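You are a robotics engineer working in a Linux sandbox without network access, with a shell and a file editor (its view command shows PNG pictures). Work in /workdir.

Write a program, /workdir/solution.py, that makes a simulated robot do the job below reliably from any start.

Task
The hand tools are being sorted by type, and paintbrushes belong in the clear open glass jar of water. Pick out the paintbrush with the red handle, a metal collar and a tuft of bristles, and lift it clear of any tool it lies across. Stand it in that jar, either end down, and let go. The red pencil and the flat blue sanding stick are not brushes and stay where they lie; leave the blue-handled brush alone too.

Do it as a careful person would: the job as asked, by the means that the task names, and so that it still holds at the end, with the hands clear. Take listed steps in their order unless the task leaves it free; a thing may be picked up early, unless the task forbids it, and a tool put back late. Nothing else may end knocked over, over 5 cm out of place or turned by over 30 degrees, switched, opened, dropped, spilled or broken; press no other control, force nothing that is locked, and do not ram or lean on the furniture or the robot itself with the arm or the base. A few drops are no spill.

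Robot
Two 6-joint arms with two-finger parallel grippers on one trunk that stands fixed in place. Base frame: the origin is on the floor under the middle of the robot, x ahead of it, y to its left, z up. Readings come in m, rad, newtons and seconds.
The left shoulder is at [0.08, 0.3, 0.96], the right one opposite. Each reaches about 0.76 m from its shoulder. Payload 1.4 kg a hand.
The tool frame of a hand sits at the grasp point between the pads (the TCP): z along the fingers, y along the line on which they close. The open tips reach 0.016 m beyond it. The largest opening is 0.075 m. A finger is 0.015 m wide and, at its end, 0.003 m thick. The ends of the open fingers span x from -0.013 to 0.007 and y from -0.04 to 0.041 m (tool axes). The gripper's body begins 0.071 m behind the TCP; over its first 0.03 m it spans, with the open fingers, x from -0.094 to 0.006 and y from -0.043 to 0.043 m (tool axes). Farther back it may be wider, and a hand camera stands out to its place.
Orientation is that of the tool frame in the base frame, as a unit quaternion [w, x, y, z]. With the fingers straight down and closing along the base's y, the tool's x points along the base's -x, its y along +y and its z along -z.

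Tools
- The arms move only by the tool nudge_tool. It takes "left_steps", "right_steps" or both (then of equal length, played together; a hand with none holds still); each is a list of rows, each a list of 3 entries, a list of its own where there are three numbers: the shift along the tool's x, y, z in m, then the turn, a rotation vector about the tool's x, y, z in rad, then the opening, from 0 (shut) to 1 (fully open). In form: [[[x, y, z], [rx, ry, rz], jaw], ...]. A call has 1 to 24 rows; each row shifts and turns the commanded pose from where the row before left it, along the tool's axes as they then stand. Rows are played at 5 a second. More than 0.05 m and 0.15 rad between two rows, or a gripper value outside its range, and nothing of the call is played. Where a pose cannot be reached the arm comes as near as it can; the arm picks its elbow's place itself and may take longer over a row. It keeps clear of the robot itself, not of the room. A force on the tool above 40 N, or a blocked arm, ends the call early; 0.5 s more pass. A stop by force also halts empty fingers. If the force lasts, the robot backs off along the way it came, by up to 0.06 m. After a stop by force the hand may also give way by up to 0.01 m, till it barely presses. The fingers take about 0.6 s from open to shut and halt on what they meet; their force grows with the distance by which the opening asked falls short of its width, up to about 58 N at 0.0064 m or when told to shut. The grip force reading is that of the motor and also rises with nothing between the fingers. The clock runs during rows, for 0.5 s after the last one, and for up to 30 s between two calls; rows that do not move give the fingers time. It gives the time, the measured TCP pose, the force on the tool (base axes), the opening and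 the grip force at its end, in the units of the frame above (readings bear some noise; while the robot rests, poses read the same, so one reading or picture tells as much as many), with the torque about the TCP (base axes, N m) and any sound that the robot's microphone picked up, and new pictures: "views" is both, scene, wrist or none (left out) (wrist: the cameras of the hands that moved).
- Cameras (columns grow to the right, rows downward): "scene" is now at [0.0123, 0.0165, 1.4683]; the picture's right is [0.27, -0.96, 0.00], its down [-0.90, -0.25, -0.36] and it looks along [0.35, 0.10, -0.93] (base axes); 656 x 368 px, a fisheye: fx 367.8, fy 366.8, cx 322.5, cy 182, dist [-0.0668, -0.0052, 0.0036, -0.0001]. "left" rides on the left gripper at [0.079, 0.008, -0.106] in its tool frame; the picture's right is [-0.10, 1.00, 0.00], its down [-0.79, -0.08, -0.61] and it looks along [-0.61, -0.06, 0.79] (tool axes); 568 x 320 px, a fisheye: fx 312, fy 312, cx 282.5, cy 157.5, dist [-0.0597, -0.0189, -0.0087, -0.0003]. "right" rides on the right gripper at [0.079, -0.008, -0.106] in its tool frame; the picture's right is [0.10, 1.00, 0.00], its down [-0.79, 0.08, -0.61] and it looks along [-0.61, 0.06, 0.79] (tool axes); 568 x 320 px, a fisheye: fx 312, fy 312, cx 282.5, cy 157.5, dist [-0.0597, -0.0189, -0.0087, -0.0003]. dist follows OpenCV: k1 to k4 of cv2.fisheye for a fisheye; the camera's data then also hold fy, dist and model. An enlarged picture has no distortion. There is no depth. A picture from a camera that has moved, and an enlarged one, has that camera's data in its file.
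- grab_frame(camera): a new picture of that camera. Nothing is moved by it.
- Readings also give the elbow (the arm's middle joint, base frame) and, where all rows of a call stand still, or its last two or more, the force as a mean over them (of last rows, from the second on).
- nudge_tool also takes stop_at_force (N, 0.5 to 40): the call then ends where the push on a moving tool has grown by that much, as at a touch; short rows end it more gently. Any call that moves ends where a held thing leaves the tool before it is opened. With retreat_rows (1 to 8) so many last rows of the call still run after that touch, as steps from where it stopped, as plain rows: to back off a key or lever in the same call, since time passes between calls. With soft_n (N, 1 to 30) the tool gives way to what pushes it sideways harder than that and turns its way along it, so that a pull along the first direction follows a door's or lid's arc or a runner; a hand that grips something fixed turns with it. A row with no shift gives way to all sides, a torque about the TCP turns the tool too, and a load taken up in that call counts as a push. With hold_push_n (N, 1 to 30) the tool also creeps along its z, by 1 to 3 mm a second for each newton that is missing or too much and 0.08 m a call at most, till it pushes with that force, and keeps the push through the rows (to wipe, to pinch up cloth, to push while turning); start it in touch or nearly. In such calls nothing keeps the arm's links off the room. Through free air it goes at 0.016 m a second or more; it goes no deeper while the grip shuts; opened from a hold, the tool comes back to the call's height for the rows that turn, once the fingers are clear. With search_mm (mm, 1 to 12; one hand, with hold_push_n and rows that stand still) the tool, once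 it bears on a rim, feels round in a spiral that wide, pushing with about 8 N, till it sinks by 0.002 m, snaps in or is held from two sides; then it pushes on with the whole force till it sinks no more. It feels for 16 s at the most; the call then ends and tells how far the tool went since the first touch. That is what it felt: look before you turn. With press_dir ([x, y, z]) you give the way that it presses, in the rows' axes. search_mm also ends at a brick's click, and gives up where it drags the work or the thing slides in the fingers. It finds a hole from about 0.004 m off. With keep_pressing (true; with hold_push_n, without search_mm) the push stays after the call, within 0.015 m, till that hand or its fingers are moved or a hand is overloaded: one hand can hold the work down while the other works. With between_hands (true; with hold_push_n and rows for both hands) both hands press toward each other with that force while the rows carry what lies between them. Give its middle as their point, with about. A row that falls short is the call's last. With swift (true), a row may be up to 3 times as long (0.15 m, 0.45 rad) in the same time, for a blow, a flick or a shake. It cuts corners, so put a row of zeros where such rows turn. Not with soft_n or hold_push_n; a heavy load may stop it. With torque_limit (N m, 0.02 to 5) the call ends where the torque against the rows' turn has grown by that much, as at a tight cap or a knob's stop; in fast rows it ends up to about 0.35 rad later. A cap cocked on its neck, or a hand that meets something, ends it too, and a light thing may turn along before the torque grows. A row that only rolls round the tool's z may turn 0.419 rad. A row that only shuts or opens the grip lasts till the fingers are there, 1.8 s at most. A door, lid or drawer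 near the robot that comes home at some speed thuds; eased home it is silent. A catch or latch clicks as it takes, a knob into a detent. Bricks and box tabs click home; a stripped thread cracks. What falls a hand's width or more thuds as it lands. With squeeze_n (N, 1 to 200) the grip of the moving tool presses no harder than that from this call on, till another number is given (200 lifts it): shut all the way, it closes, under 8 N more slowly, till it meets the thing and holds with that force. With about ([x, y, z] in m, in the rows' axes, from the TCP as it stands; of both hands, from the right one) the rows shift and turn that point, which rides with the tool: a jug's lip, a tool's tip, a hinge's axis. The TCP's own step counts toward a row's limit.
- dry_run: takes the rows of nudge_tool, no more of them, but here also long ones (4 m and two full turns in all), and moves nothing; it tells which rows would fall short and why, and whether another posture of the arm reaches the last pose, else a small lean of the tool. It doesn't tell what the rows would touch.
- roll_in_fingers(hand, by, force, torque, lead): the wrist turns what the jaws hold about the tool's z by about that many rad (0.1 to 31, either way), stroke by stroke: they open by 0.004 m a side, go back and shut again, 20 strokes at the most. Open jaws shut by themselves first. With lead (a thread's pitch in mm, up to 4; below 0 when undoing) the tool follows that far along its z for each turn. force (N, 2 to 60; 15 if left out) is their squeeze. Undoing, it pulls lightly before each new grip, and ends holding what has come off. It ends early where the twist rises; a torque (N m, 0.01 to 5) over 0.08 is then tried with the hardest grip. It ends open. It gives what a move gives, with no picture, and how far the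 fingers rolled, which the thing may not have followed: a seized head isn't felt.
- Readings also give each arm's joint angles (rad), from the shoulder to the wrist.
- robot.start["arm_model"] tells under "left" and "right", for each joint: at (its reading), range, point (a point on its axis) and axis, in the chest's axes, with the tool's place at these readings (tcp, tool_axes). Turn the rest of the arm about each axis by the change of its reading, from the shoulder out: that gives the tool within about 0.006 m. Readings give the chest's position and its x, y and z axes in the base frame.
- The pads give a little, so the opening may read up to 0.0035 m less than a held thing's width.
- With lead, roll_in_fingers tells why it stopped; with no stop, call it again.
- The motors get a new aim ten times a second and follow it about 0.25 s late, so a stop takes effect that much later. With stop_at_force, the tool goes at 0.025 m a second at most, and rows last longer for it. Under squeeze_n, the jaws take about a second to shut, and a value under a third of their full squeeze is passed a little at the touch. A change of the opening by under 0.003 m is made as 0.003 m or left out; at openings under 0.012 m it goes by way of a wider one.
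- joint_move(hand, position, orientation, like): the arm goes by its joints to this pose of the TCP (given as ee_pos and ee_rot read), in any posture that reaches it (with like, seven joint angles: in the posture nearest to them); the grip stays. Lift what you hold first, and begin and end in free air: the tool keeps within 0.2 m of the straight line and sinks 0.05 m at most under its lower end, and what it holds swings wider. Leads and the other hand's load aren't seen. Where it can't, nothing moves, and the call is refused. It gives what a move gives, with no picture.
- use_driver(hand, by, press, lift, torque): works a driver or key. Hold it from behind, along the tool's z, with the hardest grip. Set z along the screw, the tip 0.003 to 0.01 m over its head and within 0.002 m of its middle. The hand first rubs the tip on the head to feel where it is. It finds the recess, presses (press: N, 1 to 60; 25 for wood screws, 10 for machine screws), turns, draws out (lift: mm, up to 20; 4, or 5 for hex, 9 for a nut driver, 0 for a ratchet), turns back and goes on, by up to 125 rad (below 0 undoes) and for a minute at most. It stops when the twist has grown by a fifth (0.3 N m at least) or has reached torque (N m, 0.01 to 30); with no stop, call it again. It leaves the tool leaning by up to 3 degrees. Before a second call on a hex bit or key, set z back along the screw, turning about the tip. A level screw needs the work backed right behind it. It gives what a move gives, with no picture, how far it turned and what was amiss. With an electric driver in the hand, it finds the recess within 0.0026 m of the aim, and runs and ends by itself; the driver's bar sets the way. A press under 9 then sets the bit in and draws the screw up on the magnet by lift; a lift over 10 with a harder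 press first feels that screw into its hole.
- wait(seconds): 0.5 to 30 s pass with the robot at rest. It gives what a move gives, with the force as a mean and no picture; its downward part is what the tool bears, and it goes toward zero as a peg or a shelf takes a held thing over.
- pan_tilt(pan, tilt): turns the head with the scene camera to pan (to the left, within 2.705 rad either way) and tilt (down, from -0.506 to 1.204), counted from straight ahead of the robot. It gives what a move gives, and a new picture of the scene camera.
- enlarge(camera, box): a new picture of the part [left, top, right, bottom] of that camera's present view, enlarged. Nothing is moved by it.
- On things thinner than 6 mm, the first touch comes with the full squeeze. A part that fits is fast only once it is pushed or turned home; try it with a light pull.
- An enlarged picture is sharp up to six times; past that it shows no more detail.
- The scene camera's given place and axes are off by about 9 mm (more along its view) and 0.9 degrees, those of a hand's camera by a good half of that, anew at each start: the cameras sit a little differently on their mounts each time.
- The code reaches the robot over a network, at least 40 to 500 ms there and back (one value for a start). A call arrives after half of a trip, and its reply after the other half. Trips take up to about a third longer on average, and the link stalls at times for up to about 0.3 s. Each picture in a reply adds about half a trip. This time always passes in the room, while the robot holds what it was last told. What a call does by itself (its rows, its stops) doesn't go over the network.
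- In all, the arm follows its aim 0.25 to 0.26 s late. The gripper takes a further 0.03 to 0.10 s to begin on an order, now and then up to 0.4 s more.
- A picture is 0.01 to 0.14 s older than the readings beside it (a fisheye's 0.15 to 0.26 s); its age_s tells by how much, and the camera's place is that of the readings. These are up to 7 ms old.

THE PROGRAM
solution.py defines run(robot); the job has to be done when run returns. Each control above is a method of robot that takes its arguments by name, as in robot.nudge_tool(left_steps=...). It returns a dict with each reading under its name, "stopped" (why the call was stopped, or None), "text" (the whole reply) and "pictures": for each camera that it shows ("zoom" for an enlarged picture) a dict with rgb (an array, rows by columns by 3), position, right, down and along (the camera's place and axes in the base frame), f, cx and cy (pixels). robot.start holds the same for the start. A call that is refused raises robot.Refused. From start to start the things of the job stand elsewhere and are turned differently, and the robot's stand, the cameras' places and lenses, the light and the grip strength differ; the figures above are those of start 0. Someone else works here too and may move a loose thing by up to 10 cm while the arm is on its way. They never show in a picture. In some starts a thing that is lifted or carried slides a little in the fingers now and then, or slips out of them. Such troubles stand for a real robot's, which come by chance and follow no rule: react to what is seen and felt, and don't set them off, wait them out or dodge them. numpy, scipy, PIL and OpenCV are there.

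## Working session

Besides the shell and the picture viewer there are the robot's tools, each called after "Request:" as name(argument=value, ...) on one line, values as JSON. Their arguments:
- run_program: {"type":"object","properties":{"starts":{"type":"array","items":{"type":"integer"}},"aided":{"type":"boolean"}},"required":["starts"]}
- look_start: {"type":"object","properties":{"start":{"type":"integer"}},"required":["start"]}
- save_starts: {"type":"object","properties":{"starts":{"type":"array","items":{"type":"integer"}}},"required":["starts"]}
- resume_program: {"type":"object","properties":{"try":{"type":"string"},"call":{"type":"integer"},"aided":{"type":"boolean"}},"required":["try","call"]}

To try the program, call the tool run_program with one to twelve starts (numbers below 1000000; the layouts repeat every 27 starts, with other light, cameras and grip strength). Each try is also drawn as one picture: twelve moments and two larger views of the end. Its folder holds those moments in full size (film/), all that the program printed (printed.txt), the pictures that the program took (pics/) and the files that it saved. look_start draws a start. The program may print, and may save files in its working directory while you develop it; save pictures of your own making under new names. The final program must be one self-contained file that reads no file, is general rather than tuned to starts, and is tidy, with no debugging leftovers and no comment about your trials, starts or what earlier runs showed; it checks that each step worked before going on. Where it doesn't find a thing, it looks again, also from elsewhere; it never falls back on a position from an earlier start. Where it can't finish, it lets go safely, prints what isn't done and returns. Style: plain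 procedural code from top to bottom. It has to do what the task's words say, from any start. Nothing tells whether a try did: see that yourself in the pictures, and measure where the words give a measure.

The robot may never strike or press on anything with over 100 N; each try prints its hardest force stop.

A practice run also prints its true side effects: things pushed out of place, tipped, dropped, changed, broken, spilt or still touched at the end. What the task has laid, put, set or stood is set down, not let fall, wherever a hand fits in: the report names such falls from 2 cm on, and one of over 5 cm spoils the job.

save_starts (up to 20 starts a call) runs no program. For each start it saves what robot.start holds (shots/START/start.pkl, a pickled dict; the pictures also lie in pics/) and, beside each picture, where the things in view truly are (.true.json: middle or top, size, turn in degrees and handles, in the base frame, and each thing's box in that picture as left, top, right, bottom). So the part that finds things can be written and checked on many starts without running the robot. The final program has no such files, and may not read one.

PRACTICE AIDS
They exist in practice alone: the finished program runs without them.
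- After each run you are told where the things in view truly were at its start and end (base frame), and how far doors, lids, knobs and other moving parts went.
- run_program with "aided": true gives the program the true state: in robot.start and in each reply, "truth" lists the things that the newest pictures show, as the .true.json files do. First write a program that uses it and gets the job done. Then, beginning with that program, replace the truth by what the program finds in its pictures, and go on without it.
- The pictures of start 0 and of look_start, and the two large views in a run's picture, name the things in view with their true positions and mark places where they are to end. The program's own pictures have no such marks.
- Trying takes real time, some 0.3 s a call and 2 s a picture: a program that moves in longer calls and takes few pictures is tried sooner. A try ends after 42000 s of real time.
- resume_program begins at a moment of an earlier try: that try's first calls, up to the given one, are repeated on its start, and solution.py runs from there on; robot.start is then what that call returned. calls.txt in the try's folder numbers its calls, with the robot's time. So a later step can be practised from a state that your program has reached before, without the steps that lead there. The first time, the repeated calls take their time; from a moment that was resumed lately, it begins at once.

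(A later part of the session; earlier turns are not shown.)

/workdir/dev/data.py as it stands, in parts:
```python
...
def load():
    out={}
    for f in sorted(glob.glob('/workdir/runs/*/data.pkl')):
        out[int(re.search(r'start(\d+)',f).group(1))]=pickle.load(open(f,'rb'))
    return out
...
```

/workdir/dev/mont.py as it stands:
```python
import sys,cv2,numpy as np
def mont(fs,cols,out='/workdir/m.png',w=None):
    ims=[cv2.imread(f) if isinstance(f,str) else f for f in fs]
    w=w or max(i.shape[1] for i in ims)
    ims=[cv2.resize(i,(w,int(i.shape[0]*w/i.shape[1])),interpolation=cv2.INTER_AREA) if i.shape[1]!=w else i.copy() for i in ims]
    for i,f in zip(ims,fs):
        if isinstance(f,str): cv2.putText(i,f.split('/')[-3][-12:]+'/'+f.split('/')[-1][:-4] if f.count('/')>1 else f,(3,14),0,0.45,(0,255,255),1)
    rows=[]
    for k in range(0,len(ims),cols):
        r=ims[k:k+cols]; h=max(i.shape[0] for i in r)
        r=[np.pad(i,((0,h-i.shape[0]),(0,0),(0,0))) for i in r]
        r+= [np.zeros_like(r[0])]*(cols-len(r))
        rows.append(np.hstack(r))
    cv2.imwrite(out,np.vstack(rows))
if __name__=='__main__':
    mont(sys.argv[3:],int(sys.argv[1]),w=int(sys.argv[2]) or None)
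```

Request:
run_program(starts=[42,43,44,45,46,47,48,49,50,51,52,53], aided=true)

```text
start 42: the program ran to its end; ended at 70 s after 50 calls; force stops 0; side effects: none; picture: runs/008_start42/film.png
truly, at the start (base frame, m): red paintbrush middle [0.62, 0.148, 0.809], turned -90.0 degrees; rinse jar middle [0.628, -0.044, 0.836], turned 12.0 degrees; pencil middle [0.51, 0.17, 0.804], turned -80.0 degrees; sanding stick middle [0.62, 0.15, 0.803], turned -20.0 degrees
truly, at the end (base frame, m): red paintbrush middle [0.639, -0.023, 0.873], turned -117.0 degrees; rinse jar middle [0.628, -0.044, 0.836], turned 12.0 degrees; pencil middle [0.51, 0.17, 0.804], turned -80.0 degrees; sanding stick middle [0.62, 0.15, 0.803], turned -20.0 degrees
truly, parts that move: holder arm turns from -100 (shut) to 100 (open) degrees: 0 at the start, 0 to 0 on the way, 0 at the end; airbrush power button slides from 0 (shut) to 2 (open) mm: -0 at the start, -0 to -0 on the way, -0 at the end; tweezers leg turns from 4 (shut) to 0 (open) degrees: 4.2 at the start, 4.2 to 4.2 on the way, 4.2 at the end
The red brush stands in the jar.

start 43: the program ran to its end; ended at 65 s after 47 calls; force stops 0; side effects: none; picture: runs/008_start43/film.png
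truly, at the start (base frame, m): red paintbrush middle [0.62, 0.098, 0.809], turned -90.0 degrees; rinse jar middle [0.521, -0.148, 0.836], turned 0.0 degrees; pencil middle [0.51, 0.12, 0.804], turned -80.0 degrees; sanding stick middle [0.62, 0.1, 0.803], turned -20.0 degrees
truly, at the end (base frame, m): red paintbrush middle [0.536, -0.129, 0.873], turned -128.0 degrees; rinse jar middle [0.521, -0.148, 0.836], turned 0.0 degrees; pencil middle [0.51, 0.12, 0.804], turned -80.0 degrees
The red brush stands in the jar.

start 44: the program ran to its end; ended at 69 s after 51 calls; force stops 0; side effects: none; picture: runs/008_start44/film.png
truly, at the start (base frame, m): red paintbrush middle [0.57, 0.048, 0.809], turned -90.0 degrees; rinse jar middle [0.525, -0.174, 0.836], turned 27.0 degrees; pencil middle [0.46, 0.07, 0.804], turned -80.0 degrees; sanding stick middle [0.57, 0.05, 0.803], turned -20.0 degrees; lilac tape piece middle [0.812, -0.331, 0.807], its own corners [[0.79, -0.314, 0.813], [0.791, -0.35, 0.812], [0.836, -0.348, 0.806], [0.834, -0.312, 0.806]], 100% lying open; lilac tape piece middle [0.813, -0.38, 0.807], its own corners [[0.793, -0.36, 0.812], [0.79, -0.396, 0.813], [0.835, -0.4, 0.806], [0.837, -0.364, 0.806]], 100% lying open; lilac tape piece middle [0.811, -0.428, 0.807], its own corners [[0.789, -0.411, 0.813], [0.79, -0.447, 0.813], [0.835, -0.445, 0.806], [0.833, -0.409, 0.806]], 100% lying open; white dish middle [0.755, 0.55, 0.812], turned -90.0 degrees
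truly, at the end (base frame, m): red paintbrush middle [0.539, -0.154, 0.873], turned -134.0 degrees; rinse jar middle [0.525, -0.174, 0.836], turned 27.0 degrees; pencil middle [0.46, 0.07, 0.804], turned -80.0 degrees
truly, parts that move: tweezers leg turns from 4 (shut) to 0 (open) degrees: 4.2 at the start, 4.2 to 4.2 on the way, 4.2 at the end
The red brush stands in the jar.

start 45: the program ran to its end; ended at 62 s after 46 calls; force stops 0; side effects: none; picture: runs/008_start45/film.png
truly, at the start (base frame, m): red paintbrush middle [0.62, 0.098, 0.809], turned -90.0 degrees; rinse jar middle [0.586, -0.053, 0.836], turned 107.0 degrees; pencil middle [0.51, 0.12, 0.804], turned -80.0 degrees; sanding stick middle [0.62, 0.1, 0.803], turned -20.0 degrees
truly, at the end (base frame, m): red paintbrush middle [0.595, -0.031, 0.873], turned -117.0 degrees; rinse jar middle [0.586, -0.053, 0.836], turned 107.0 degrees; pencil middle [0.51, 0.12, 0.804], turned -80.0 degrees
The red brush stands in the jar.

start 46: the program ran to its end; ended at 64 s after 50 calls; force stops 0; side effects: none; picture: runs/008_start46/film.png
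truly, at the start (base frame, m): red paintbrush middle [0.57, 0.148, 0.809], turned -90.0 degrees; rinse jar middle [0.56, -0.011, 0.836], turned -16.0 degrees; pencil middle [0.46, 0.17, 0.804], turned -80.0 degrees; sanding stick middle [0.57, 0.15, 0.803], turned -20.0 degrees; lilac tape piece middle [0.811, -0.328, 0.807], its own corners [[0.789, -0.311, 0.813], [0.79, -0.347, 0.813], [0.835, -0.345, 0.806], [0.833, -0.309, 0.806]], 100% lying open; lilac tape piece middle [0.813, -0.28, 0.807], its own corners [[0.793, -0.26, 0.812], [0.79, -0.296, 0.813], [0.835, -0.3, 0.806], [0.837, -0.264, 0.806]], 100% lying open; lilac tape piece middle [0.812, -0.231, 0.807], its own corners [[0.79, -0.214, 0.813], [0.791, -0.25, 0.812], [0.836, -0.248, 0.806], [0.834, -0.212, 0.806]], 100% lying open
truly, at the end (base frame, m): red paintbrush middle [0.579, 0.004, 0.873], turned -140.0 degrees; rinse jar middle [0.56, -0.011, 0.836], turned -16.0 degrees; pencil middle [0.46, 0.17, 0.804], turned -80.0 degrees; sanding stick middle [0.567, 0.15, 0.803], turned -20.0 degrees
truly, parts that move: tweezers leg turns from 4 (shut) to 0 (open) degrees: 4.2 at the start, 4.2 to 4.2 on the way, 4.2 at the end
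The red brush stands in the jar.

start 47: the program ran to its end; ended at 66 s after 52 calls; force stops 0; side effects: none; picture: runs/008_start47/film.png
truly, at the start (base frame, m): red paintbrush middle [0.62, 0.148, 0.809], turned -90.0 degrees; rinse jar middle [0.523, -0.125, 0.836], turned 42.0 degrees; pencil middle [0.51, 0.17, 0.804], turned -80.0 degrees; sanding stick middle [0.62, 0.15, 0.803], turned -20.0 degrees
truly, at the end (base frame, m): red paintbrush middle [0.542, -0.109, 0.873], turned -143.0 degrees; rinse jar middle [0.523, -0.125, 0.836], turned 42.0 degrees; pencil middle [0.51, 0.17, 0.804], turned -80.0 degrees; sanding stick middle [0.62, 0.15, 0.803], turned -20.0 degrees
truly, parts that move: holder arm turns from -100 (shut) to 100 (open) degrees: 0 at the start, 0 to 0 on the way, 0 at the end
The red brush stands in the jar.

start 48: the program ran to its end; ended at 91 s after 63 calls; force stops 0; side effects: none; picture: runs/008_start48/film.png
truly, at the start (base frame, m): red paintbrush middle [0.62, 0.098, 0.809], turned -90.0 degrees; rinse jar middle [0.526, -0.171, 0.836], turned 4.0 degrees; pencil middle [0.51, 0.12, 0.804], turned -80.0 degrees; sanding stick middle [0.62, 0.1, 0.803], turned -20.0 degrees
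truly, at the end (base frame, m): red paintbrush middle [0.54, -0.151, 0.873], turned -134.0 degrees; rinse jar middle [0.526, -0.171, 0.836], turned 4.0 degrees; pencil middle [0.51, 0.12, 0.804], turned -80.0 degrees
The brush isn't where it was seen, or can't be reached there.
The red brush stands in the jar.

start 49: the program ran to its end; ended at 168 s after 104 calls; force stops 0; side effects: none; picture: runs/008_start49/film.png
truly, at the start (base frame, m): red paintbrush middle [0.62, 0.098, 0.809], turned -90.0 degrees; rinse jar middle [0.625, -0.192, 0.836], turned -148.0 degrees; pencil middle [0.51, 0.12, 0.804], turned -80.0 degrees; sanding stick middle [0.62, 0.1, 0.803], turned -20.0 degrees
truly, at the end (base frame, m): red paintbrush middle [0.62, 0.098, 0.809], turned -90.0 degrees; rinse jar middle [0.625, -0.192, 0.836], turned -148.0 degrees; pencil middle [0.51, 0.12, 0.804], turned -80.0 degrees
The brush isn't where it was seen, or can't be reached there.
The brush isn't where it was seen, or can't be reached there.
The brush isn't where it was seen, or can't be reached there.
The brush isn't where it was seen, or can't be reached there.
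The brush isn't where it was seen, or can't be reached there.
The brush isn't where it was seen, or can't be reached there.
The brush isn't where it was seen, or can't be reached there.
The brush isn't where it was seen, or can't be reached there.
Not done: the brush could not be stood in the jar.

start 50: the program ran to its end; ended at 63 s after 45 calls; force stops 0; side effects: none; picture: runs/008_start50/film.png
truly, at the start (base frame, m): red paintbrush middle [0.62, 0.098, 0.809], turned -90.0 degrees; rinse jar middle [0.5, -0.055, 0.836], turned -17.0 degrees; pencil middle [0.51, 0.12, 0.804], turned -80.0 degrees; sanding stick middle [0.62, 0.1, 0.803], turned -20.0 degrees
truly, at the end (base frame, m): red paintbrush middle [0.522, -0.045, 0.873], turned -161.0 degrees; rinse jar middle [0.5, -0.055, 0.836], turned -17.0 degrees; pencil middle [0.51, 0.12, 0.804], turned -80.0 degrees
The red brush stands in the jar.

start 51: the program ran to its end; ended at 77 s after 46 calls; force stops 0; side effects: none; picture: runs/008_start51/film.png
truly, at the start (base frame, m): red paintbrush middle [0.62, 0.148, 0.809], turned -90.0 degrees; rinse jar middle [0.616, -0.04, 0.836], turned 74.0 degrees; pencil middle [0.51, 0.17, 0.804], turned -80.0 degrees; sanding stick middle [0.62, 0.15, 0.803], turned -20.0 degrees
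truly, at the end (base frame, m): red paintbrush middle [0.626, -0.018, 0.873], turned -115.0 degrees; rinse jar middle [0.616, -0.04, 0.836], turned 74.0 degrees; pencil middle [0.51, 0.17, 0.804], turned -80.0 degrees; sanding stick middle [0.62, 0.149, 0.803], turned -20.0 degrees
truly, parts that move: airbrush power button slides from 0 (shut) to 2 (open) mm: -0 at the start, -0 to -0 on the way, -0 at the end; tweezers leg turns from 4 (shut) to 0 (open) degrees: 4.2 at the start, 4.2 to 4.2 on the way, 4.2 at the end
The red brush stands in the jar.

start 52: the program ran to its end; ended at 68 s after 50 calls; force stops 0; side effects: none; picture: runs/008_start52/film.png
truly, at the start (base frame, m): red paintbrush middle [0.57, 0.098, 0.809], turned -90.0 degrees; rinse jar middle [0.489, -0.172, 0.836], turned 176.0 degrees; pencil middle [0.46, 0.12, 0.804], turned -80.0 degrees; sanding stick middle [0.57, 0.1, 0.803], turned -20.0 degrees; lilac tape piece middle [0.812, -0.281, 0.807], its own corners [[0.79, -0.264, 0.813], [0.791, -0.3, 0.812], [0.836, -0.298, 0.806], [0.834, -0.262, 0.806]], 100% lying open; lilac tape piece middle [0.813, -0.33, 0.807], its own corners [[0.793, -0.31, 0.812], [0.79, -0.346, 0.813], [0.835, -0.35, 0.806], [0.837, -0.314, 0.806]], 100% lying open; lilac tape piece middle [0.811, -0.378, 0.807], its own corners [[0.789, -0.361, 0.813], [0.79, -0.397, 0.813], [0.835, -0.395, 0.806], [0.833, -0.359, 0.806]], 100% lying open
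truly, at the end (base frame, m): red paintbrush middle [0.505, -0.154, 0.873], turned -136.0 degrees; rinse jar middle [0.489, -0.172, 0.836], turned 176.0 degrees; pencil middle [0.46, 0.12, 0.804], turned -80.0 degrees; sanding stick middle [0.57, 0.1, 0.803], turned -20.0 degrees
truly, parts that move: tweezers leg turns from 4 (shut) to 0 (open) degrees: 4.2 at the start, 4.2 to 4.2 on the way, 4.2 at the end
The red brush stands in the jar.

start 53: the program ran to its end; ended at 74 s after 53 calls; force stops 0; side effects: none; picture: runs/008_start53/film.png
truly, at the start (base frame, m): red paintbrush middle [0.57, 0.148, 0.809], turned -90.0 degrees; rinse jar middle [0.506, -0.183, 0.836], turned 138.0 degrees; pencil middle [0.46, 0.17, 0.804], turned -80.0 degrees; sanding stick middle [0.57, 0.15, 0.803], turned -20.0 degrees; lilac tape piece middle [0.811, -0.328, 0.807], its own corners [[0.789, -0.311, 0.813], [0.79, -0.347, 0.813], [0.835, -0.345, 0.806], [0.833, -0.309, 0.806]], 100% lying open; lilac tape piece middle [0.813, -0.28, 0.807], its own corners [[0.793, -0.26, 0.812], [0.79, -0.296, 0.813], [0.835, -0.3, 0.806], [0.837, -0.264, 0.806]], 100% lying open
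truly, at the end (base frame, m): red paintbrush middle [0.525, -0.169, 0.873], turned -142.0 degrees; rinse jar middle [0.506, -0.183, 0.836], turned 138.0 degrees; pencil middle [0.46, 0.17, 0.804], turned -80.0 degrees; sanding stick middle [0.57, 0.15, 0.803], turned -20.0 degrees
truly, parts that move: tweezers leg turns from 4 (shut) to 0 (open) degrees: 4.2 at the start, 4.2 to 4.2 on the way, 4.2 at the end; airbrush trigger slides from 0 (shut) to 4 (open) mm: -0 at the start, -0 to -0 on the way, -0 at the end; airbrush power button slides from 0 (shut) to 2 (open) mm: -0 at the start, -0 to -0 on the way, -0 at the end
The red brush stands in the jar.
```

```bash
cd /workdir; head -30 runs/008_start49/log.txt | cut -c1-220; echo ------; head -24 runs/008_start48/log.txt | cut -c1-220; echo; grep -h -E "measured" runs/008_*/log.txt | cut -c12-220
```

```text
  rim [ 0.622 -0.197  0.87 ] 0.6
  bar [[0.516, 0.04, 0.807], [0.492, 0.171, 0.807]] 0.133 False False ((13.0), (13.0), -0.0)
  bar [[0.492, 0.171, 0.807], [0.516, 0.04, 0.807]] 0.133 False False ((13.0), (13.0), 0.0)
  bar [[0.616, 0.047, 0.807], [0.613, 0.174, 0.807]] 0.128 False False ((13.0), (14.0), -0.02)
  bar [[0.613, 0.174, 0.807], [0.616, 0.047, 0.807]] 0.128 True True ((6.0), (11.0), 0.34)
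  stand left [0.17 0.98 0.  ] [ 0.74 -0.66 -0.12] room 0.88 view 0.018 broadside 0.73 gap 0.031
grip {'hand': 'left', 'tuft_down': True, 'flip': 1, 'pitch': (0.3490658503988659), 'length': 0.13, 'cost': (0.0)} 0.13962634015954636
  move left 12.5 [0.6018 0.161  0.8841] [ 0.0001 -0.0026 -0.0048] 0.0071
  tips [[-0.0006, 0.0048], [-0.0002, -0.0316]] 0.0304
  track [[0.5983, 0.1789, 0.807], [0.5941, 0.062, 0.807]] (True, False) ((6.0), (11.0), 0.0) [-0.0146  0.0011  0.    ]
  move left 14.0 [0.5918 0.1572 0.8582] [ 0.0057  0.0021 -0.0021] 0.0084
  rim [ 0.622 -0.197  0.87 ] 0.61
  bar [[0.516, 0.039, 0.807], [0.491, 0.171, 0.807]] 0.134 False False ((13.0), (13.0), -0.0)
  bar [[0.491, 0.171, 0.807], [0.516, 0.039, 0.807]] 0.134 False False ((13.0), (13.0), -0.0)
  bar [[0.616, 0.047, 0.807], [0.613, 0.175, 0.807]] 0.128 False False ((13.0), (14.0), -0.02)
  bar [[0.613, 0.175, 0.807], [0.616, 0.047, 0.807]] 0.128 True True ((6.0), (11.0), 0.33)
  stand left [0.17 0.98 0.  ] [ 0.74 -0.66 -0.12] room 0.88 view 0.018 broadside 0.73 gap 0.031
grip {'hand': 'left', 'tuft_down': True, 'flip': 1, 'pitch': (0.3490658503988659), 'length': 0.13, 'cost': (0.0)} 0.13962634015954636
  move left 35.8 [0.6022 0.16   0.8934] [ 0.0005 -0.0033  0.0045] 0.0068
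  track [[0.6073, 0.1813, 0.807], [0.6027, 0.0573, 0.807]] (True, False) ((6.0), (11.0), 0.0) [-0.0056  0.0039  0.    ]
  move left 37.2 [0.5929 0.159  0.8517] [-0.0021  0.0014 -0.0086] 0.011
  track [[0.6297, 0.1656, 0.807], [0.6241, 0.0627, 0.807]] (True, False) ((7.0), (13.0), 0.0) [ 0.0224 -0.0157  0.    ]
  move left 38.6 [0.6167 0.1376 0.853 ] [-0.0003  0.0006  0.0072] 0.0082
  move left 39.5 [0.6204 0.1372 0.8491] [0.0034 0.0002 0.0033] 0.0068
  move left 40.4 [0.6179 0.1367 0.8453] [ 0.0009 -0.0003 -0.0005] 0.0019
  rim [ 0.622 -0.197  0.87 ] 0.6
  bar [[0.516, 0.039, 0.807], [0.491, 0.171, 0.807]] 0.134 False False ((13.0), (13.0), -0.0)
  bar [[0.491, 0.171, 0.807], [0.516, 0.039, 0.807]] 0.134 False False ((13.0), (13.0), -0.01)
  bar [[0.616, 0.047, 0.807], [0.613, 0.174, 0.807]] 0.128 False False ((13.0), (14.0), -0.02)
  bar [[0.613, 0.174, 0.807], [0.616, 0.047, 0.807]] 0.128 True True ((6.0), (11.0), 0.33)
------
  rim [ 0.527 -0.163  0.87 ] 0.89
  bar [[0.52, 0.055, 0.807], [0.498, 0.189, 0.807]] 0.135 False False ((13.0), (13.0), -0.0)
  bar [[0.498, 0.189, 0.807], [0.52, 0.055, 0.807]] 0.135 False False ((13.0), (13.0), 0.0)
  bar [[0.622, 0.063, 0.807], [0.621, 0.192, 0.807]] 0.13 False False ((12.0), (14.0), -0.02)
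  bar [[0.621, 0.192, 0.807], [0.622, 0.063, 0.807]] 0.13 True True ((6.0), (11.0), 0.34)
  stand left [0.77 0.64 0.  ] [ 0.2  -0.97 -0.14] room 0.66 view 0.035 broadside 0.84 gap 0.035
grip {'hand': 'left', 'tuft_down': True, 'flip': 1, 'pitch': (0.3490658503988659), 'length': 0.13, 'cost': (0.0698131700797732)} 0.20943951023931956
  move left 12.3 [0.6035 0.1743 0.8916] [ 0.     -0.0053  0.0037] 0.0075
  track [[0.6306, 0.1891, 0.807], [0.6324, 0.0749, 0.807]] (True, False) ((6.0), (12.0), 0.0) [ 0.01   -0.0046  0.    ]
  move left 13.7 [0.6195 0.1674 0.8549] [-0.0001  0.0027 -0.0054] 0.0073
  track [[0.6272, 0.1691, 0.807], [0.6278, 0.0787, 0.807]] (False, False) ((9.0), (12.0), 0.0) [-0.0034 -0.02    0.    ]
  rim [ 0.527 -0.163  0.87 ] 0.88
  bar [[0.52, 0.055, 0.807], [0.498, 0.189, 0.807]] 0.135 False False ((13.0), (13.0), -0.0)
  bar [[0.498, 0.189, 0.807], [0.52, 0.055, 0.807]] 0.135 False False ((13.0), (13.0), -0.01)
  bar [[0.622, 0.062, 0.807], [0.621, 0.193, 0.807]] 0.13 False False ((12.25), (14.25), -0.03)
  bar [[0.621, 0.193, 0.807], [0.622, 0.062, 0.807]] 0.13 True True ((6.0), (11.0), 0.33)
  stand left [0.77 0.64 0.  ] [ 0.2  -0.97 -0.14] room 0.66 view 0.035 broadside 0.84 gap 0.035
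grip {'hand': 'left', 'tuft_down': True, 'flip': 1, 'pitch': (0.3490658503988659), 'length': 0.13, 'cost': (0.0698131700797732)} 0.20943951023931956
  move left 36.6 [0.6069 0.1738 0.8963] [ 0.0034 -0.0055  0.0084] 0.0122
  tips [[0.0009, -0.0274], [0.0009, 0.0079]] 0.0297
  track [[0.6148, 0.1831, 0.807], [0.6166, 0.069, 0.807]] (True, False) ((6.0), (11.0), 0.0) [-0.0058 -0.0102  0.    ]
  move left 38.0 [0.6046 0.1604 0.8599] [ 0.0007  0.0016 -0.0004] 0.0029
  track [[0.619, 0.1821, 0.807], [0.6205, 0.0644, 0.807]] (True, False) ((6.0), (11.0), 0.0) [ 0.0042 -0.0011  0.    ]
  move left 39.3 [0.6077 0.1526 0.8432] [-0.0033 -0.0001 -0.0033] 0.0062

 end moved [ 0.0196  0.0041 -0.01  ] turned 6.8 error [0.0334 0.005  0.    ] middle-rim [0.0431 0.0422 0.1349] [-0.333 -0.351 -0.875] [array([0.046, 0.046, 0.134])]
 end moved [-0.0004  0.0011 -0.002 ] turned 0.7 error [0.0012 0.0013 0.    ] middle-rim [0.0199 0.0337 0.0975] [-0.233 -0.389 -0.891] [array([0.022, 0.038, 0.096])]
 end moved [ 0.0026 -0.0015 -0.0072] turned 1.1 error [ 0.0066 -0.0008  0.    ] middle-rim [0.0322 0.0253 0.1208] [-0.375 -0.258 -0.89 ] [array([0.03 , 0.029, 0.122])]
 end moved [-0.0004  0.0009 -0.    ] turned 0.7 error [-0.0008 -0.0003  0.    ] middle-rim [0.0304 0.0255 0.0989] [-0.342 -0.276 -0.899] [array([0.028, 0.028, 0.1  ])]
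 end moved [-0.0041  0.0245 -0.019 ] turned 5.5 error [0.0138 0.028  0.    ] middle-rim [0.0309 0.0516 0.1225] [-0.424 -0.258 -0.868] [array([0.032, 0.057, 0.122])]
 end moved [ 0.0001  0.0025 -0.0024] turned 1.0 error [-0.0006  0.002   0.    ] middle-rim [0.0301 0.0274 0.0981] [-0.331 -0.285 -0.9  ] [array([0.032, 0.031, 0.098])]
 end moved [ 0.0133 -0.0146 -0.006 ] turned 4.4 error [ 0.022  -0.0079  0.    ] middle-rim [0.0352 0.0244 0.1253] [-0.3   -0.412 -0.86 ] [array([0.032, 0.022, 0.126])]
 end moved [ 0.0003 -0.0003  0.0005] turned 0.6 error [-0.0009 -0.0006  0.    ] middle-rim [0.0186 0.0332 0.1001] [-0.222 -0.397 -0.891] [array([0.017, 0.031, 0.1  ])]
 end moved [0.0089 0.0047 0.0056] turned 3.3 error [0.0109 0.0063 0.    ] middle-rim [0.0379 0.0365 0.1477] [-0.392 -0.324 -0.861] [array([0.035, 0.032, 0.15 ])]
 end moved [-0.0011 -0.0032 -0.0003] turned 0.0 error [-0.001  -0.0031  0.    ] middle-rim [0.0287 0.0213 0.0991] [-0.345 -0.293 -0.892] [array([0.027, 0.02 , 0.102])]
 end moved [ 0.0106 -0.0142 -0.0039] turned 8.5 error [ 0.0274 -0.0062  0.    ] middle-rim [0.045  0.0162 0.123 ] [-0.485 -0.327 -0.811] [array([0.046, 0.016, 0.122])]
 end moved [-0.0046 -0.0014 -0.0018] turned 0.3 error [-0.0033 -0.0007  0.    ] middle-rim [0.0265 0.0249 0.0952] [-0.348 -0.288 -0.892] [array([0.029, 0.025, 0.095])]
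 end moved [-0.0165 -0.0014  0.021 ] turned 3.1 error [-0.0237 -0.0112  0.    ] middle-rim [0.0154 0.0253 0.1505] [-0.371 -0.226 -0.901] [array([0.011, 0.027, 0.146])]
 end moved [-0.0009 -0.0014  0.0006] turned 0.9 error [-0.0018 -0.0024  0.    ] middle-rim [0.0269 0.0231 0.1005] [-0.333 -0.284 -0.899] [array([0.022, 0.024, 0.098])]
 end moved [ 0.0192  0.0078 -0.0154] turned 2.7 error [0.0276 0.0056 0.    ] middle-rim [0.0571 0.0222 0.1185] [-0.443 -0.102 -0.891] [array([0.054, 0.022, 0.12 ])]
 end moved [-0.0003  0.0004  0.0004] turned 0.7 error [-0.0019  0.0002  0.    ] middle-rim [0.0357 0.0129 0.1001] [-0.413 -0.149 -0.899] [array([0.033, 0.013, 0.101])]
 end moved [ 0.0018  0.0002 -0.0121] turned 5.1 error [ 0.0085 -0.0029  0.    ] middle-rim [0.0226 0.0351 0.1174] [-0.28  -0.305 -0.91 ] [array([0.023, 0.038, 0.116])]
 end moved [-0.0001 -0.0003  0.0012] turned 0.2 error [ 0.     -0.0009  0.    ] middle-rim [0.0199 0.0322 0.1009] [-0.228 -0.388 -0.893] [array([0.019, 0.034, 0.099])]
 end moved [ 0.0085  0.0153 -0.0174] turned 4.7 error [0.0112 0.0126 0.    ] middle-rim [0.0364 0.0408 0.1266] [-0.316 -0.212 -0.925] [array([0.044, 0.042, 0.126])]
 end moved [ 0.0016  0.0006 -0.0009] turned 0.8 error [0.0004 0.0006 0.    ] middle-rim [0.031  0.0262 0.0934] [-0.343 -0.291 -0.893] [array([0.037, 0.027, 0.093])]
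 end moved [-0.0163  0.0062  0.0027] turned 3.4 error [-0.0196  0.0098  0.    ] middle-rim [0.0122 0.0386 0.1449] [-0.319 -0.336 -0.886] [array([0.026, 0.044, 0.141])]
 end moved [ 0.0072  0.0023 -0.0035] turned 1.6 error [0.0092 0.0011 0.    ] middle-rim [0.0385 0.0269 0.0932] [-0.353 -0.267 -0.897] [array([0.044, 0.03 , 0.092])]
 end moved [ 0.0013  0.0014 -0.0023] turned 0.6 error [0.0022 0.0013 0.    ] middle-rim [0.0302 0.0268 0.0948] [-0.352 -0.283 -0.892] [array([0.035, 0.029, 0.095])]
```

```bash
cd /workdir; ls runs/008_start49/pics/*.png | head -24; grep -h -E "between|shut|tips" runs/008_*/log.txt | cut -c1-150 | head -60; grep -h lowered runs/008_*/log.txt | grep -o "foot_top_z': [^}]*" | paste - -
```

```text
runs/008_start49/pics/000_left.png
runs/008_start49/pics/000_right.png
runs/008_start49/pics/000_scene.png
runs/008_start49/pics/001_scene.png
runs/008_start49/pics/002_zoom.png
runs/008_start49/pics/003_zoom.png
runs/008_start49/pics/004_zoom.png
runs/008_start49/pics/005_zoom.png
runs/008_start49/pics/010_zoom.png
runs/008_start49/pics/012_zoom.png
runs/008_start49/pics/019_zoom.png
runs/008_start49/pics/020_zoom.png
runs/008_start49/pics/021_zoom.png
runs/008_start49/pics/022_zoom.png
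runs/008_start49/pics/027_zoom.png
runs/008_start49/pics/029_zoom.png
runs/008_start49/pics/034_zoom.png
runs/008_start49/pics/039_zoom.png
runs/008_start49/pics/040_zoom.png
runs/008_start49/pics/041_zoom.png
runs/008_start49/pics/042_zoom.png
runs/008_start49/pics/047_zoom.png
runs/008_start49/pics/049_zoom.png
runs/008_start49/pics/054_zoom.png
  tips [[0.0003, 0.0147], [0.0008, -0.0197]] 0.0301
  between [0.0063 0.008  0.012 ]
  shut 0.0046 [0.6285 0.1887 0.8236] namespace(pinch=array([0.00365133, 0.        , 0.00579172]), down=array([0.94105491, 0.        , 0.33825383]), ti
  tips [[-0.0062, -0.0239], [-0.0062, 0.013]] 0.0301
  between [-0.0025  0.006   0.0096]
  shut 0.0044 [0.6299 0.1397 0.8161] namespace(pinch=array([-0.00555512,  0.        ,  0.00395132]), down=array([0.93470974, 0.        , 0.35541201]),
  tips [[-0.0092, -0.018], [-0.0092, 0.0173]] 0.0302
  between [-0.0028  0.0059  0.0102]
  shut 0.0043 [0.5789 0.0815 0.8204] namespace(pinch=array([-0.00603206,  0.        ,  0.00785221]), down=array([ 0.9338777 , -0.        ,  0.35759256
  tips [[-0.0046, -0.0232], [-0.0041, 0.0154]] 0.03
  between [-0.0054  0.0018  0.0096]
  shut 0.0042 [0.6214 0.137  0.8158] namespace(pinch=array([-0.0078179 ,  0.        ,  0.00505926]), down=array([ 0.93361735, -0.        ,  0.35827175
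  tips [[-0.0047, -0.0143], [-0.0051, 0.0186]] 0.0301
  between [-0.0021  0.0049  0.0103]
  shut 0.0045 [0.5756 0.1805 0.8115] namespace(pinch=array([-0.00522254,  0.        ,  0.00577239]), down=array([ 0.93852372, -0.        ,  0.34521475
  tips [[-0.0006, 0.0216], [0.0003, -0.012]] 0.0301
  between [0.0036 0.0065 0.0115]
  shut 0.0044 [0.6263 0.1841 0.8169] namespace(pinch=array([0.00188921, 0.        , 0.0063013 ]), down=array([0.93711125, 0.        , 0.34903081]), ti
  tips [[0.0009, -0.0274], [0.0009, 0.0079]] 0.0297
  between [-0.0048 -0.0073  0.0119]
  shut 0.0046 [0.6276 0.1343 0.8109] namespace(pinch=array([-0.00778367, -0.        ,  0.00425917]), down=array([ 0.93376361, -0.        ,  0.35789037
  tips [[-0.0006, 0.0048], [-0.0002, -0.0316]] 0.0304
  tips [[0.0079, -0.0224], [0.0078, 0.0137]] 0.03
  between [ 0.0013 -0.0024  0.0126]
  shut 0.0046 [0.6255 0.1429 0.8194] namespace(pinch=array([-0.00241475,  0.        ,  0.00854129]), down=array([0.93647566, 0.        , 0.35073258]),
  tips [[-0.0092, -0.0186], [-0.0092, 0.0142]] 0.0299
  between [ 0.0054 -0.0004  0.014 ]
  shut 0.0044 [0.6244 0.1945 0.8216] namespace(pinch=array([0.00214495, 0.        , 0.0092629 ]), down=array([ 0.93869309, -0.        ,  0.34475394]),
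  tips [[-0.0061, -0.0152], [-0.0062, 0.0195]] 0.0302
  between [0.0006 0.0014 0.0118]
  shut 0.0044 [0.5707 0.1385 0.8194] namespace(pinch=array([-0.00305218,  0.        ,  0.0100937 ]), down=array([ 0.93467977, -0.        ,  0.35549082
  tips [[0.0014, -0.0122], [0.0018, 0.0229]] 0.0303
  between [-0.0052  0.002   0.0096]
  shut 0.0044 [0.5733 0.1851 0.8129] namespace(pinch=array([-0.00619686,  0.        ,  0.00644758]), down=array([ 0.93760836, -0.        ,  0.3476932 
foot_top_z': [0.805, 0.963]	foot_top_z': [0.8, 0.872]
foot_top_z': [0.804, 0.968]	foot_top_z': [0.8, 0.872]
foot_top_z': [0.803, 0.965]	foot_top_z': [0.8, 0.872]
foot_top_z': [0.804, 0.964]	foot_top_z': [0.8, 0.872]
foot_top_z': [0.805, 0.966]	foot_top_z': [0.8, 0.872]
foot_top_z': [0.804, 0.961]	foot_top_z': [0.8, 0.872]
foot_top_z': [0.802, 0.964]	foot_top_z': [0.8, 0.872]
foot_top_z': [0.805, 0.967]	foot_top_z': [0.8, 0.872]
foot_top_z': [0.805, 0.964]	foot_top_z': [0.8, 0.872]
foot_top_z': [0.806, 0.961]	foot_top_z': [0.8, 0.872]
foot_top_z': [0.805, 0.965]	foot_top_z': [0.8, 0.872]
```

```bash
cd /workdir; P=runs/008_start49/pics; Q=runs/008_start48/pics; ls $Q/*zoom.png | head -14 | xargs -n1 basename | xargs; python3 dev/mont.py 4 400 $P/010_zoom.png $P/012_zoom.png $P/027_zoom.png $P/029_zoom.png $P/034_zoom.png $P/047_zoom.png $Q/010_zoom.png $Q/012_zoom.png
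```

```text
002_zoom.png 003_zoom.png 004_zoom.png 005_zoom.png 010_zoom.png 012_zoom.png 020_zoom.png 021_zoom.png 023_zoom.png 024_zoom.png 029_zoom.png 031_zoom.png 036_zoom.png 042_zoom.png
```

View /workdir/m.png

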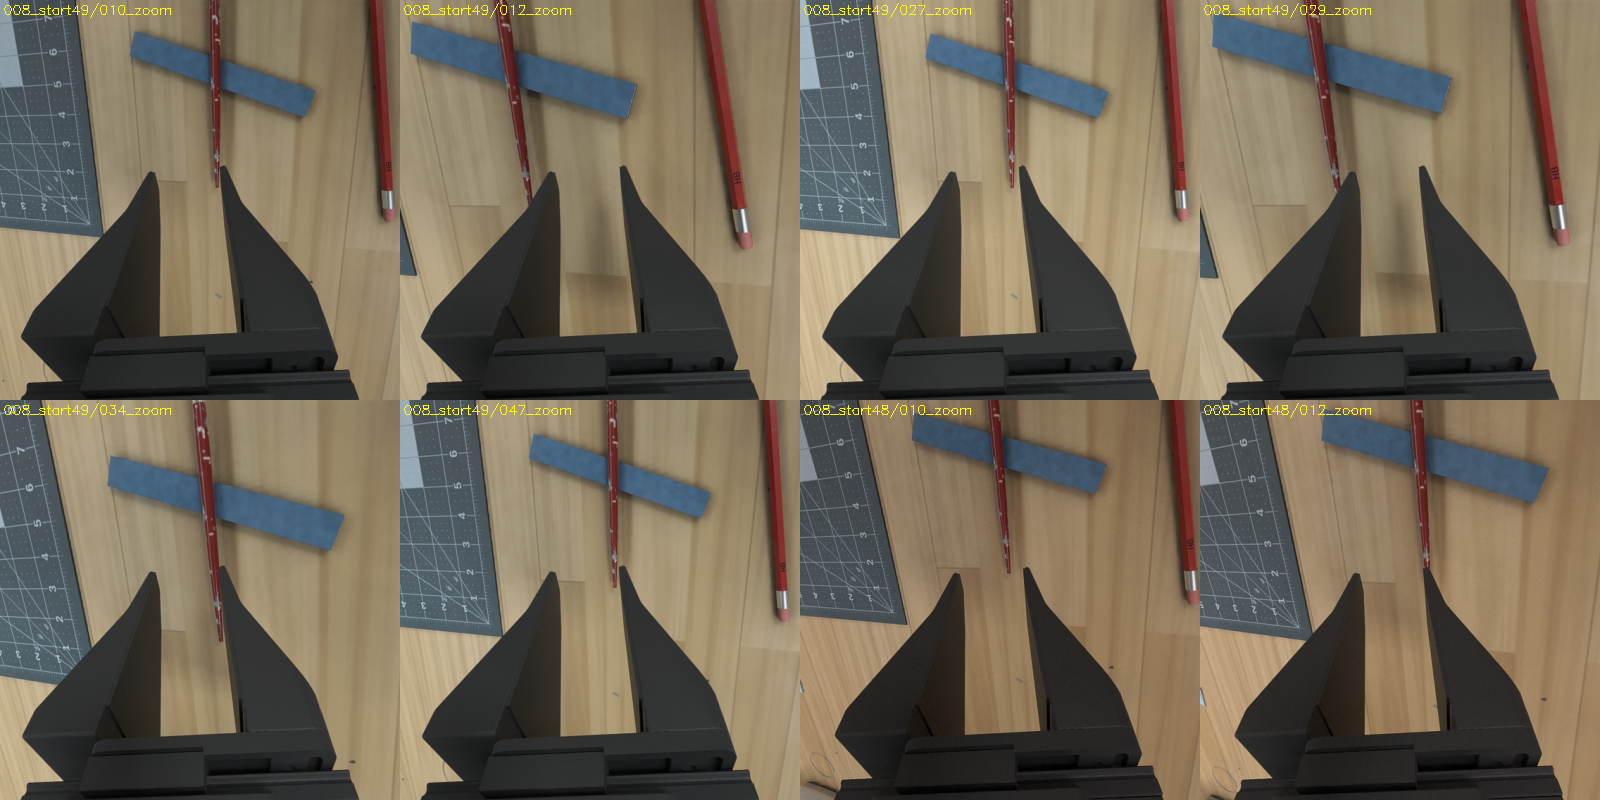

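```bash
cd /workdir; for d in runs/008_*; do echo $d; grep -E "^grip|track|move left|touch" $d/log.txt | awk '/^grip/{n++} n==1 || (n==2 && FILENAME=="x")' | awk '/^grip/{printf "roll %.0f\n", $NF*57.3} /move/{m=$4" "$5" "$6" "$7} /touch/{m="T " $2" "$3" "$4} /track/{print "   ",m,$2,$3,$5,$6}' | head -6; done; python3 - <<'E'
import pickle
st=pickle.load(open('shots/0/start.pkl','rb'))
import numpy as np
m=st['arm_model']['left']
for k,v in m.items(): print(k,np.round(v,3).tolist())
E
```

```text
runs/008_start42
roll 16
    [0.6246 0.2328 0.8875] [ [[0.6261, 0.2356, [0.6211, 0.1335,
    [0.6111 0.2176 0.8511] [ [[0.6182, 0.2304, [0.6133, 0.1248,
    [0.6081 0.2002 0.8445] [-0.0004 [[0.6231, 0.2329, [0.618, 0.107,
    T [0.6213 0.1936 0.826 [[0.6178, 0.2277, [0.6129, 0.1116,
runs/008_start43
roll 12
    [0.6116 0.1717 0.8891] [ [[0.6185, 0.1866, [0.6239, 0.0759,
    [0.6076 0.1636 0.849 ] [[0.62, 0.1863, [0.6256, 0.0769,
    [0.6115 0.1563 0.8478] [-0.0016 [[0.6202, 0.1867, [0.6256, 0.0717,
    T [0.625 0.1442 0.8192] [[0.6194, 0.187, [0.6248, 0.0686,
runs/008_start44
roll 4
    [0.564 0.1319 0.8889] [-0.0006 [[0.5745, 0.1331, [0.5734, 0.0386,
    [0.5698 0.1113 0.8625] [-0.0006 [[0.5727, 0.1299, [0.5715, 0.0256,
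    [0.5711 0.1005 0.85 ] [[0.572, 0.1302, [0.5709, 0.0196,
    T [0.574 0.0853 0.8208] [[0.5694, 0.1284, [0.5686, 0.0136,
runs/008_start45
roll 16
    [0.617 0.1578 0.8884] [ [[0.6195, 0.1866, [0.6123, 0.0635,
    [0.6084 0.1613 0.862 ] [[0.6208, 0.1864, [0.613, 0.0695,
    [0.61 0.1596 0.8447] [-0.0005 [[0.6201, 0.1841, [0.6129, 0.0715,
    T [0.6177 0.1411 0.8183] [[0.6212, 0.1867, [0.6133, 0.0621,
runs/008_start46
roll 8
    [0.5692 0.2213 0.8889] [-0.0012 [[0.5681, 0.2327, [0.5629, 0.1262,
    [0.5645 0.2118 0.8673] [0.0051 [[0.5668, 0.2275, [0.5607, 0.1212,
    [0.5577 0.1958 0.8462] [-0.0018 [[0.5693, 0.2273, [0.5626, 0.109,
    T [0.5719 0.1852 0.8139] [[0.5709, 0.2277, [0.5645, 0.1087,
runs/008_start47
roll 16
    [0.6305 0.2083 0.8872] [ [[0.6273, 0.2086, [0.6142, 0.114,
    [0.604 0.1903 0.8461] [-0.0051 [[0.6257, 0.2264, [0.6065, 0.0985,
    [0.6103 0.2001 0.8479] [-0.0001 [[0.6249, 0.2297, [0.6076, 0.1096,
    T [0.6202 0.1884 0.8191] [[0.622, 0.2252, [0.6052, 0.1092,
runs/008_start48
roll 12
    [0.6035 0.1743 0.8916] [ [[0.6306, 0.1891, [0.6324, 0.0749,
    [0.6195 0.1674 0.8549] [-0.0001 [[0.6272, 0.1691, [0.6278, 0.0787,
runs/008_start49
roll 8
    [0.6018 0.161 0.8841] [ [[0.5983, 0.1789, [0.5941, 0.062,
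runs/008_start50
roll 12
    [0.6177 0.1779 0.8888] [-0.0011 [[0.6209, 0.1866, [0.6289, 0.0681,
    [0.6152 0.1629 0.8612] [0.0003 [[0.6205, 0.1857, [0.6284, 0.0602,
    [0.6168 0.1563 0.85 ] [[0.6203, 0.1868, [0.6287, 0.0564,
    T [0.6185 0.1472 0.821 [[0.6199, 0.1859, [0.6281, 0.0568,
runs/008_start51
roll 16
    [0.6051 0.2186 0.8869] [ [[0.623, 0.2391, [0.6276, 0.1235,
    [0.6126 0.2153 0.8618] [0. [[0.622, 0.236, [0.6255, 0.1288,
    [0.6152 0.2066 0.849 ] [[0.6217, 0.2363, [0.6254, 0.1242,
    T [0.618 0.1989 0.8236] [[0.6193, 0.2332, [0.6231, 0.1253,
runs/008_start52
roll 8
    [0.5748 0.18 0.8882] [ [[0.5738, 0.1849, [0.5777, 0.0854,
    [0.5732 0.1617 0.8637] [0.0022 [[0.5716, 0.1825, [0.576, 0.0738,
    [0.5713 0.1524 0.8455] [ [[0.5706, 0.1835, [0.5746, 0.07,
    T [0.5718 0.1424 0.8199] [[0.5697, 0.1818, [0.5742, 0.0668,
runs/008_start53
roll 8
    [0.5628 0.2343 0.8872] [-0.0009 [[0.568, 0.2339, [0.5673, 0.1324,
    [0.5632 0.2128 0.8645] [0.0029 [[0.5682, 0.2314, [0.5672, 0.1173,
    [0.5621 0.2024 0.8469] [-0.0002 [[0.5682, 0.231, [0.5672, 0.1106,
    T [0.5706 0.1871 0.8151] [[0.5706, 0.2327, [0.5696, 0.1046,
at [-0.006, 0.46, 0.0, 1.616, 1.067, 1.577, -0.004]
range [[-2.583, 3.019], [-1.536, 2.059], [0.0, 0.0], [0.035, 3.054], [-1.536, 1.536], [0.035, 3.107], [-2.059, 2.059]]
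point [[0.06, 0.3, -0.041], [0.08, 0.3, 0.0], [0.08, 0.3, 0.0], [0.197, 0.301, 0.237], [0.441, 0.302, 0.17], [0.48, 0.302, 0.096], [0.44, 0.302, 0.061]]
axis [[0.0, 0.0, -1.0], [-0.006, 1.0, 0.0], [0.0, 0.0, 0.0], [-0.006, 1.0, 0.0], [-0.006, 1.0, 0.0], [1.0, 0.006, -0.001], [0.001, -0.007, 1.0]]Traceback (most recent call last):
  File "<stdin>", line 5, in <module>
    return _wrapfunc(a, 'round', decimals=decimals, out=out)
    return _wrapit(obj, method, *args, **kwds)
    result = getattr(arr, method)(*args, **kwds)
numpy._core._exceptions._UFuncOutputCastingError: Cannot cast ufunc 'multiply' output from dtype('float64') to dtype('bool') with casting rule 'same_kind'
```

```bash
cd /workdir; cat > dev/pics.py <<'E'
import json,cv2,numpy as np,glob,sys
sys.path.insert(0,'/workdir')
def pic(f):
    f=f[:-4] if f.endswith('.png') else f
    j=json.load(open(f+'.json')); p={k:(np.array(v) if isinstance(v,list) else v) for k,v in j.items()}
    p['rgb']=cv2.imread(f+'.png')[...,::-1].copy(); return p
E
cat runs/008_start49/pics/010_zoom.json; echo; grep -E "track|grip|move" runs/008_start49/log.txt | cut -c1-120 | sed -n 1,34p; python3 - <<'E'
import sys; sys.path.insert(0,'dev')
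from pics import *
for n in '010 012 027 029 034 047 049 054'.split():
    p=pic(f'runs/008_start49/pics/{n}_zoom'); print(n,p['position'],p['along'],p['right'])
E
```

```text
{"position": [0.5808, 0.1217, 1.0118], "right": [-0.9845, 0.0614, -0.1646], "down": [0.006, 0.9481, 0.3177], "along": [0.1757, 0.3118, -0.9337], "f": 420.8, "cx": 294.6, "cy": 277.8, "age_s": 0.202}
grip {'hand': 'left', 'tuft_down': True, 'flip': 1, 'pitch': (0.3490658503988659), 'length': 0.13, 'cost': (0.0)} 0.1396
  move left 12.5 [0.6018 0.161  0.8841] [ 0.0001 -0.0026 -0.0048] 0.0071
  track [[0.5983, 0.1789, 0.807], [0.5941, 0.062, 0.807]] (True, False) ((6.0), (11.0), 0.0) [-0.0146  0.0011  0.    ]
  move left 14.0 [0.5918 0.1572 0.8582] [ 0.0057  0.0021 -0.0021] 0.0084
grip {'hand': 'left', 'tuft_down': True, 'flip': 1, 'pitch': (0.3490658503988659), 'length': 0.13, 'cost': (0.0)} 0.1396
  move left 35.8 [0.6022 0.16   0.8934] [ 0.0005 -0.0033  0.0045] 0.0068
  track [[0.6073, 0.1813, 0.807], [0.6027, 0.0573, 0.807]] (True, False) ((6.0), (11.0), 0.0) [-0.0056  0.0039  0.    ]
  move left 37.2 [0.5929 0.159  0.8517] [-0.0021  0.0014 -0.0086] 0.011
  track [[0.6297, 0.1656, 0.807], [0.6241, 0.0627, 0.807]] (True, False) ((7.0), (13.0), 0.0) [ 0.0224 -0.0157  0.    ]
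  move left 38.6 [0.6167 0.1376 0.853 ] [-0.0003  0.0006  0.0072] 0.0082
  move left 39.5 [0.6204 0.1372 0.8491] [0.0034 0.0002 0.0033] 0.0068
  move left 40.4 [0.6179 0.1367 0.8453] [ 0.0009 -0.0003 -0.0005] 0.0019
grip {'hand': 'left', 'tuft_down': True, 'flip': 1, 'pitch': (0.3490658503988659), 'length': 0.13, 'cost': (0.0)} 0.1396
  move left 59.8 [0.6003 0.1603 0.889 ] [-0.0013 -0.003   0.0001] 0.0048
  track [[0.6029, 0.1806, 0.807], [0.5986, 0.0588, 0.807]] (True, False) ((6.0), (11.0), 0.0) [-0.0099  0.0031  0.    ]
  move left 61.2 [0.5958 0.1578 0.8548] [ 0.0051  0.0009 -0.0055] 0.0095
grip {'hand': 'left', 'tuft_down': True, 'flip': 1, 'pitch': (0.3490658503988659), 'length': 0.13, 'cost': (0.0)} 0.1396
  move left 79.6 [0.5996 0.1605 0.8868] [-0.0021 -0.0028 -0.0021] 0.006
  track [[0.5993, 0.1799, 0.807], [0.5948, 0.0601, 0.807]] (True, False) ((6.0), (11.0), 0.0) [-0.0135  0.0024  0.    ]
  move left 81.0 [0.5922 0.1569 0.8558] [ 0.0051  0.0007 -0.0045] 0.009
grip {'hand': 'left', 'tuft_down': True, 'flip': 1, 'pitch': (0.3490658503988659), 'length': 0.13, 'cost': (0.0)} 0.1396
  move left 99.3 [0.6014 0.1605 0.8826] [-0.0003 -0.0028 -0.0063] 0.009
  track [[0.5948, 0.1778, 0.807], [0.5905, 0.0623, 0.807]] (True, False) ((3.0), (11.0), 0.0) [-0.018   0.0003  0.    ]
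  move left 100.7 [0.5921 0.1565 0.8618] [0.0058 0.0025 0.0008] 0.0101
grip {'hand': 'left', 'tuft_down': True, 'flip': 1, 'pitch': (0.3490658503988659), 'length': 0.13, 'cost': (0.0)} 0.1396
  move left 119.2 [0.6001 0.1595 0.8875] [-0.0016 -0.0038 -0.0014] 0.0059
  track [[0.6034, 0.1806, 0.807], [0.599, 0.0588, 0.807]] (True, False) ((6.0), (11.0), 0.0) [-0.0095  0.0031  0.    ]
  move left 120.6 [0.596  0.1579 0.8584] [ 0.0048  0.001  -0.0019] 0.0075
grip {'hand': 'left', 'tuft_down': True, 'flip': 1, 'pitch': (0.3490658503988659), 'length': 0.13, 'cost': (0.0)} 0.1396
  move left 138.9 [0.5994 0.1607 0.8841] [-0.0023 -0.0026 -0.0048] 0.0085
  track [[0.5975, 0.1792, 0.807], [0.593, 0.0608, 0.807]] (True, False) ((5.25), (11.0), 0.0) [-0.0153  0.0017  0.    ]
  move left 140.3 [0.5925 0.1569 0.8644] [0.0072 0.0014 0.0041] 0.0115
grip {'hand': 'left', 'tuft_down': True, 'flip': 1, 'pitch': (0.3490658503988659), 'length': 0.13, 'cost': (0.0)} 0.1396
  move left 159.0 [0.6017 0.159  0.8895] [ 0.     -0.0043  0.0006] 0.0051
010 [0.5808 0.1217 1.0118] [ 0.1757  0.3118 -0.9337] [-0.9845  0.0614 -0.1646]
012 [0.5529 0.1217 0.9859] [ 0.2869  0.2867 -0.9141] [-0.9575  0.1166 -0.2639]
027 [0.5785 0.1236 1.0228] [ 0.2004  0.2985 -0.9331] [-0.9797  0.0623 -0.1906]
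029 [0.5582 0.1228 0.9719] [ 0.2327  0.2947 -0.9268] [-0.9712  0.121  -0.2053]
034 [0.5729 0.1009 0.9661] [ 0.3394  0.2874 -0.8958] [-0.94    0.1393 -0.3114]
047 [0.5797 0.1213 1.0187] [ 0.1879  0.3096 -0.9321] [-0.9822  0.0593 -0.1783]
049 [0.5563 0.1213 0.9779] [ 0.2782  0.2891 -0.9159] [-0.9597  0.121  -0.2533]
054 [4.0600e-02 1.0000e-04 1.4943e+00] [ 0.6604  0.001  -0.7509] [ 0.0015 -1.      0.    ]
```

```bash
cd /workdir; python3 - <<'E'
import sys; sys.path.insert(0,'dev')
from pics import *; from mont import mont
ims=[]
for f in ['48/pics/010','48/pics/012','48/pics/029','49/pics/010','42/pics/010','50/pics/010','53/pics/010','47/pics/010']:
    try: p=pic(f'runs/008_start{f}_zoom')
    except Exception as e: print(e); continue
    l=cv2.GaussianBlur(p['rgb'].max(2),(0,0),1)
    print(f,np.percentile(l[380:420,60:560],[5,15,30,50,70]),np.percentile(l[100:200],[1,5,50]))
    ims.append(cv2.applyColorMap(np.clip(l[200:500].astype(int)*2,0,255).astype(np.uint8),cv2.COLORMAP_JET))
mont(ims,4,w=400)
E
```

```text
48/pics/010 [ 36.  37.  40. 132. 148.] [ 63.  74. 134.]
48/pics/012 [ 40.  42.  45. 144. 160.] [ 74.  81. 143.]
48/pics/029 [ 40.  42.  45. 144. 162.] [ 70.  82. 148.]
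49/pics/010 [ 39.  44.  46.  85. 154.] [ 60.  83. 124.]
42/pics/010 [ 39.  41.  44. 125. 145.] [ 82.  86. 137.]
50/pics/010 [ 49.  51.  53. 164. 174.] [ 77.  82. 153.]
53/pics/010 [ 40.  41.  43. 105. 152.] [ 73.  77. 140.]
47/pics/010 [ 42.  43.  45.  63. 157.] [ 68.  77. 122.]
```

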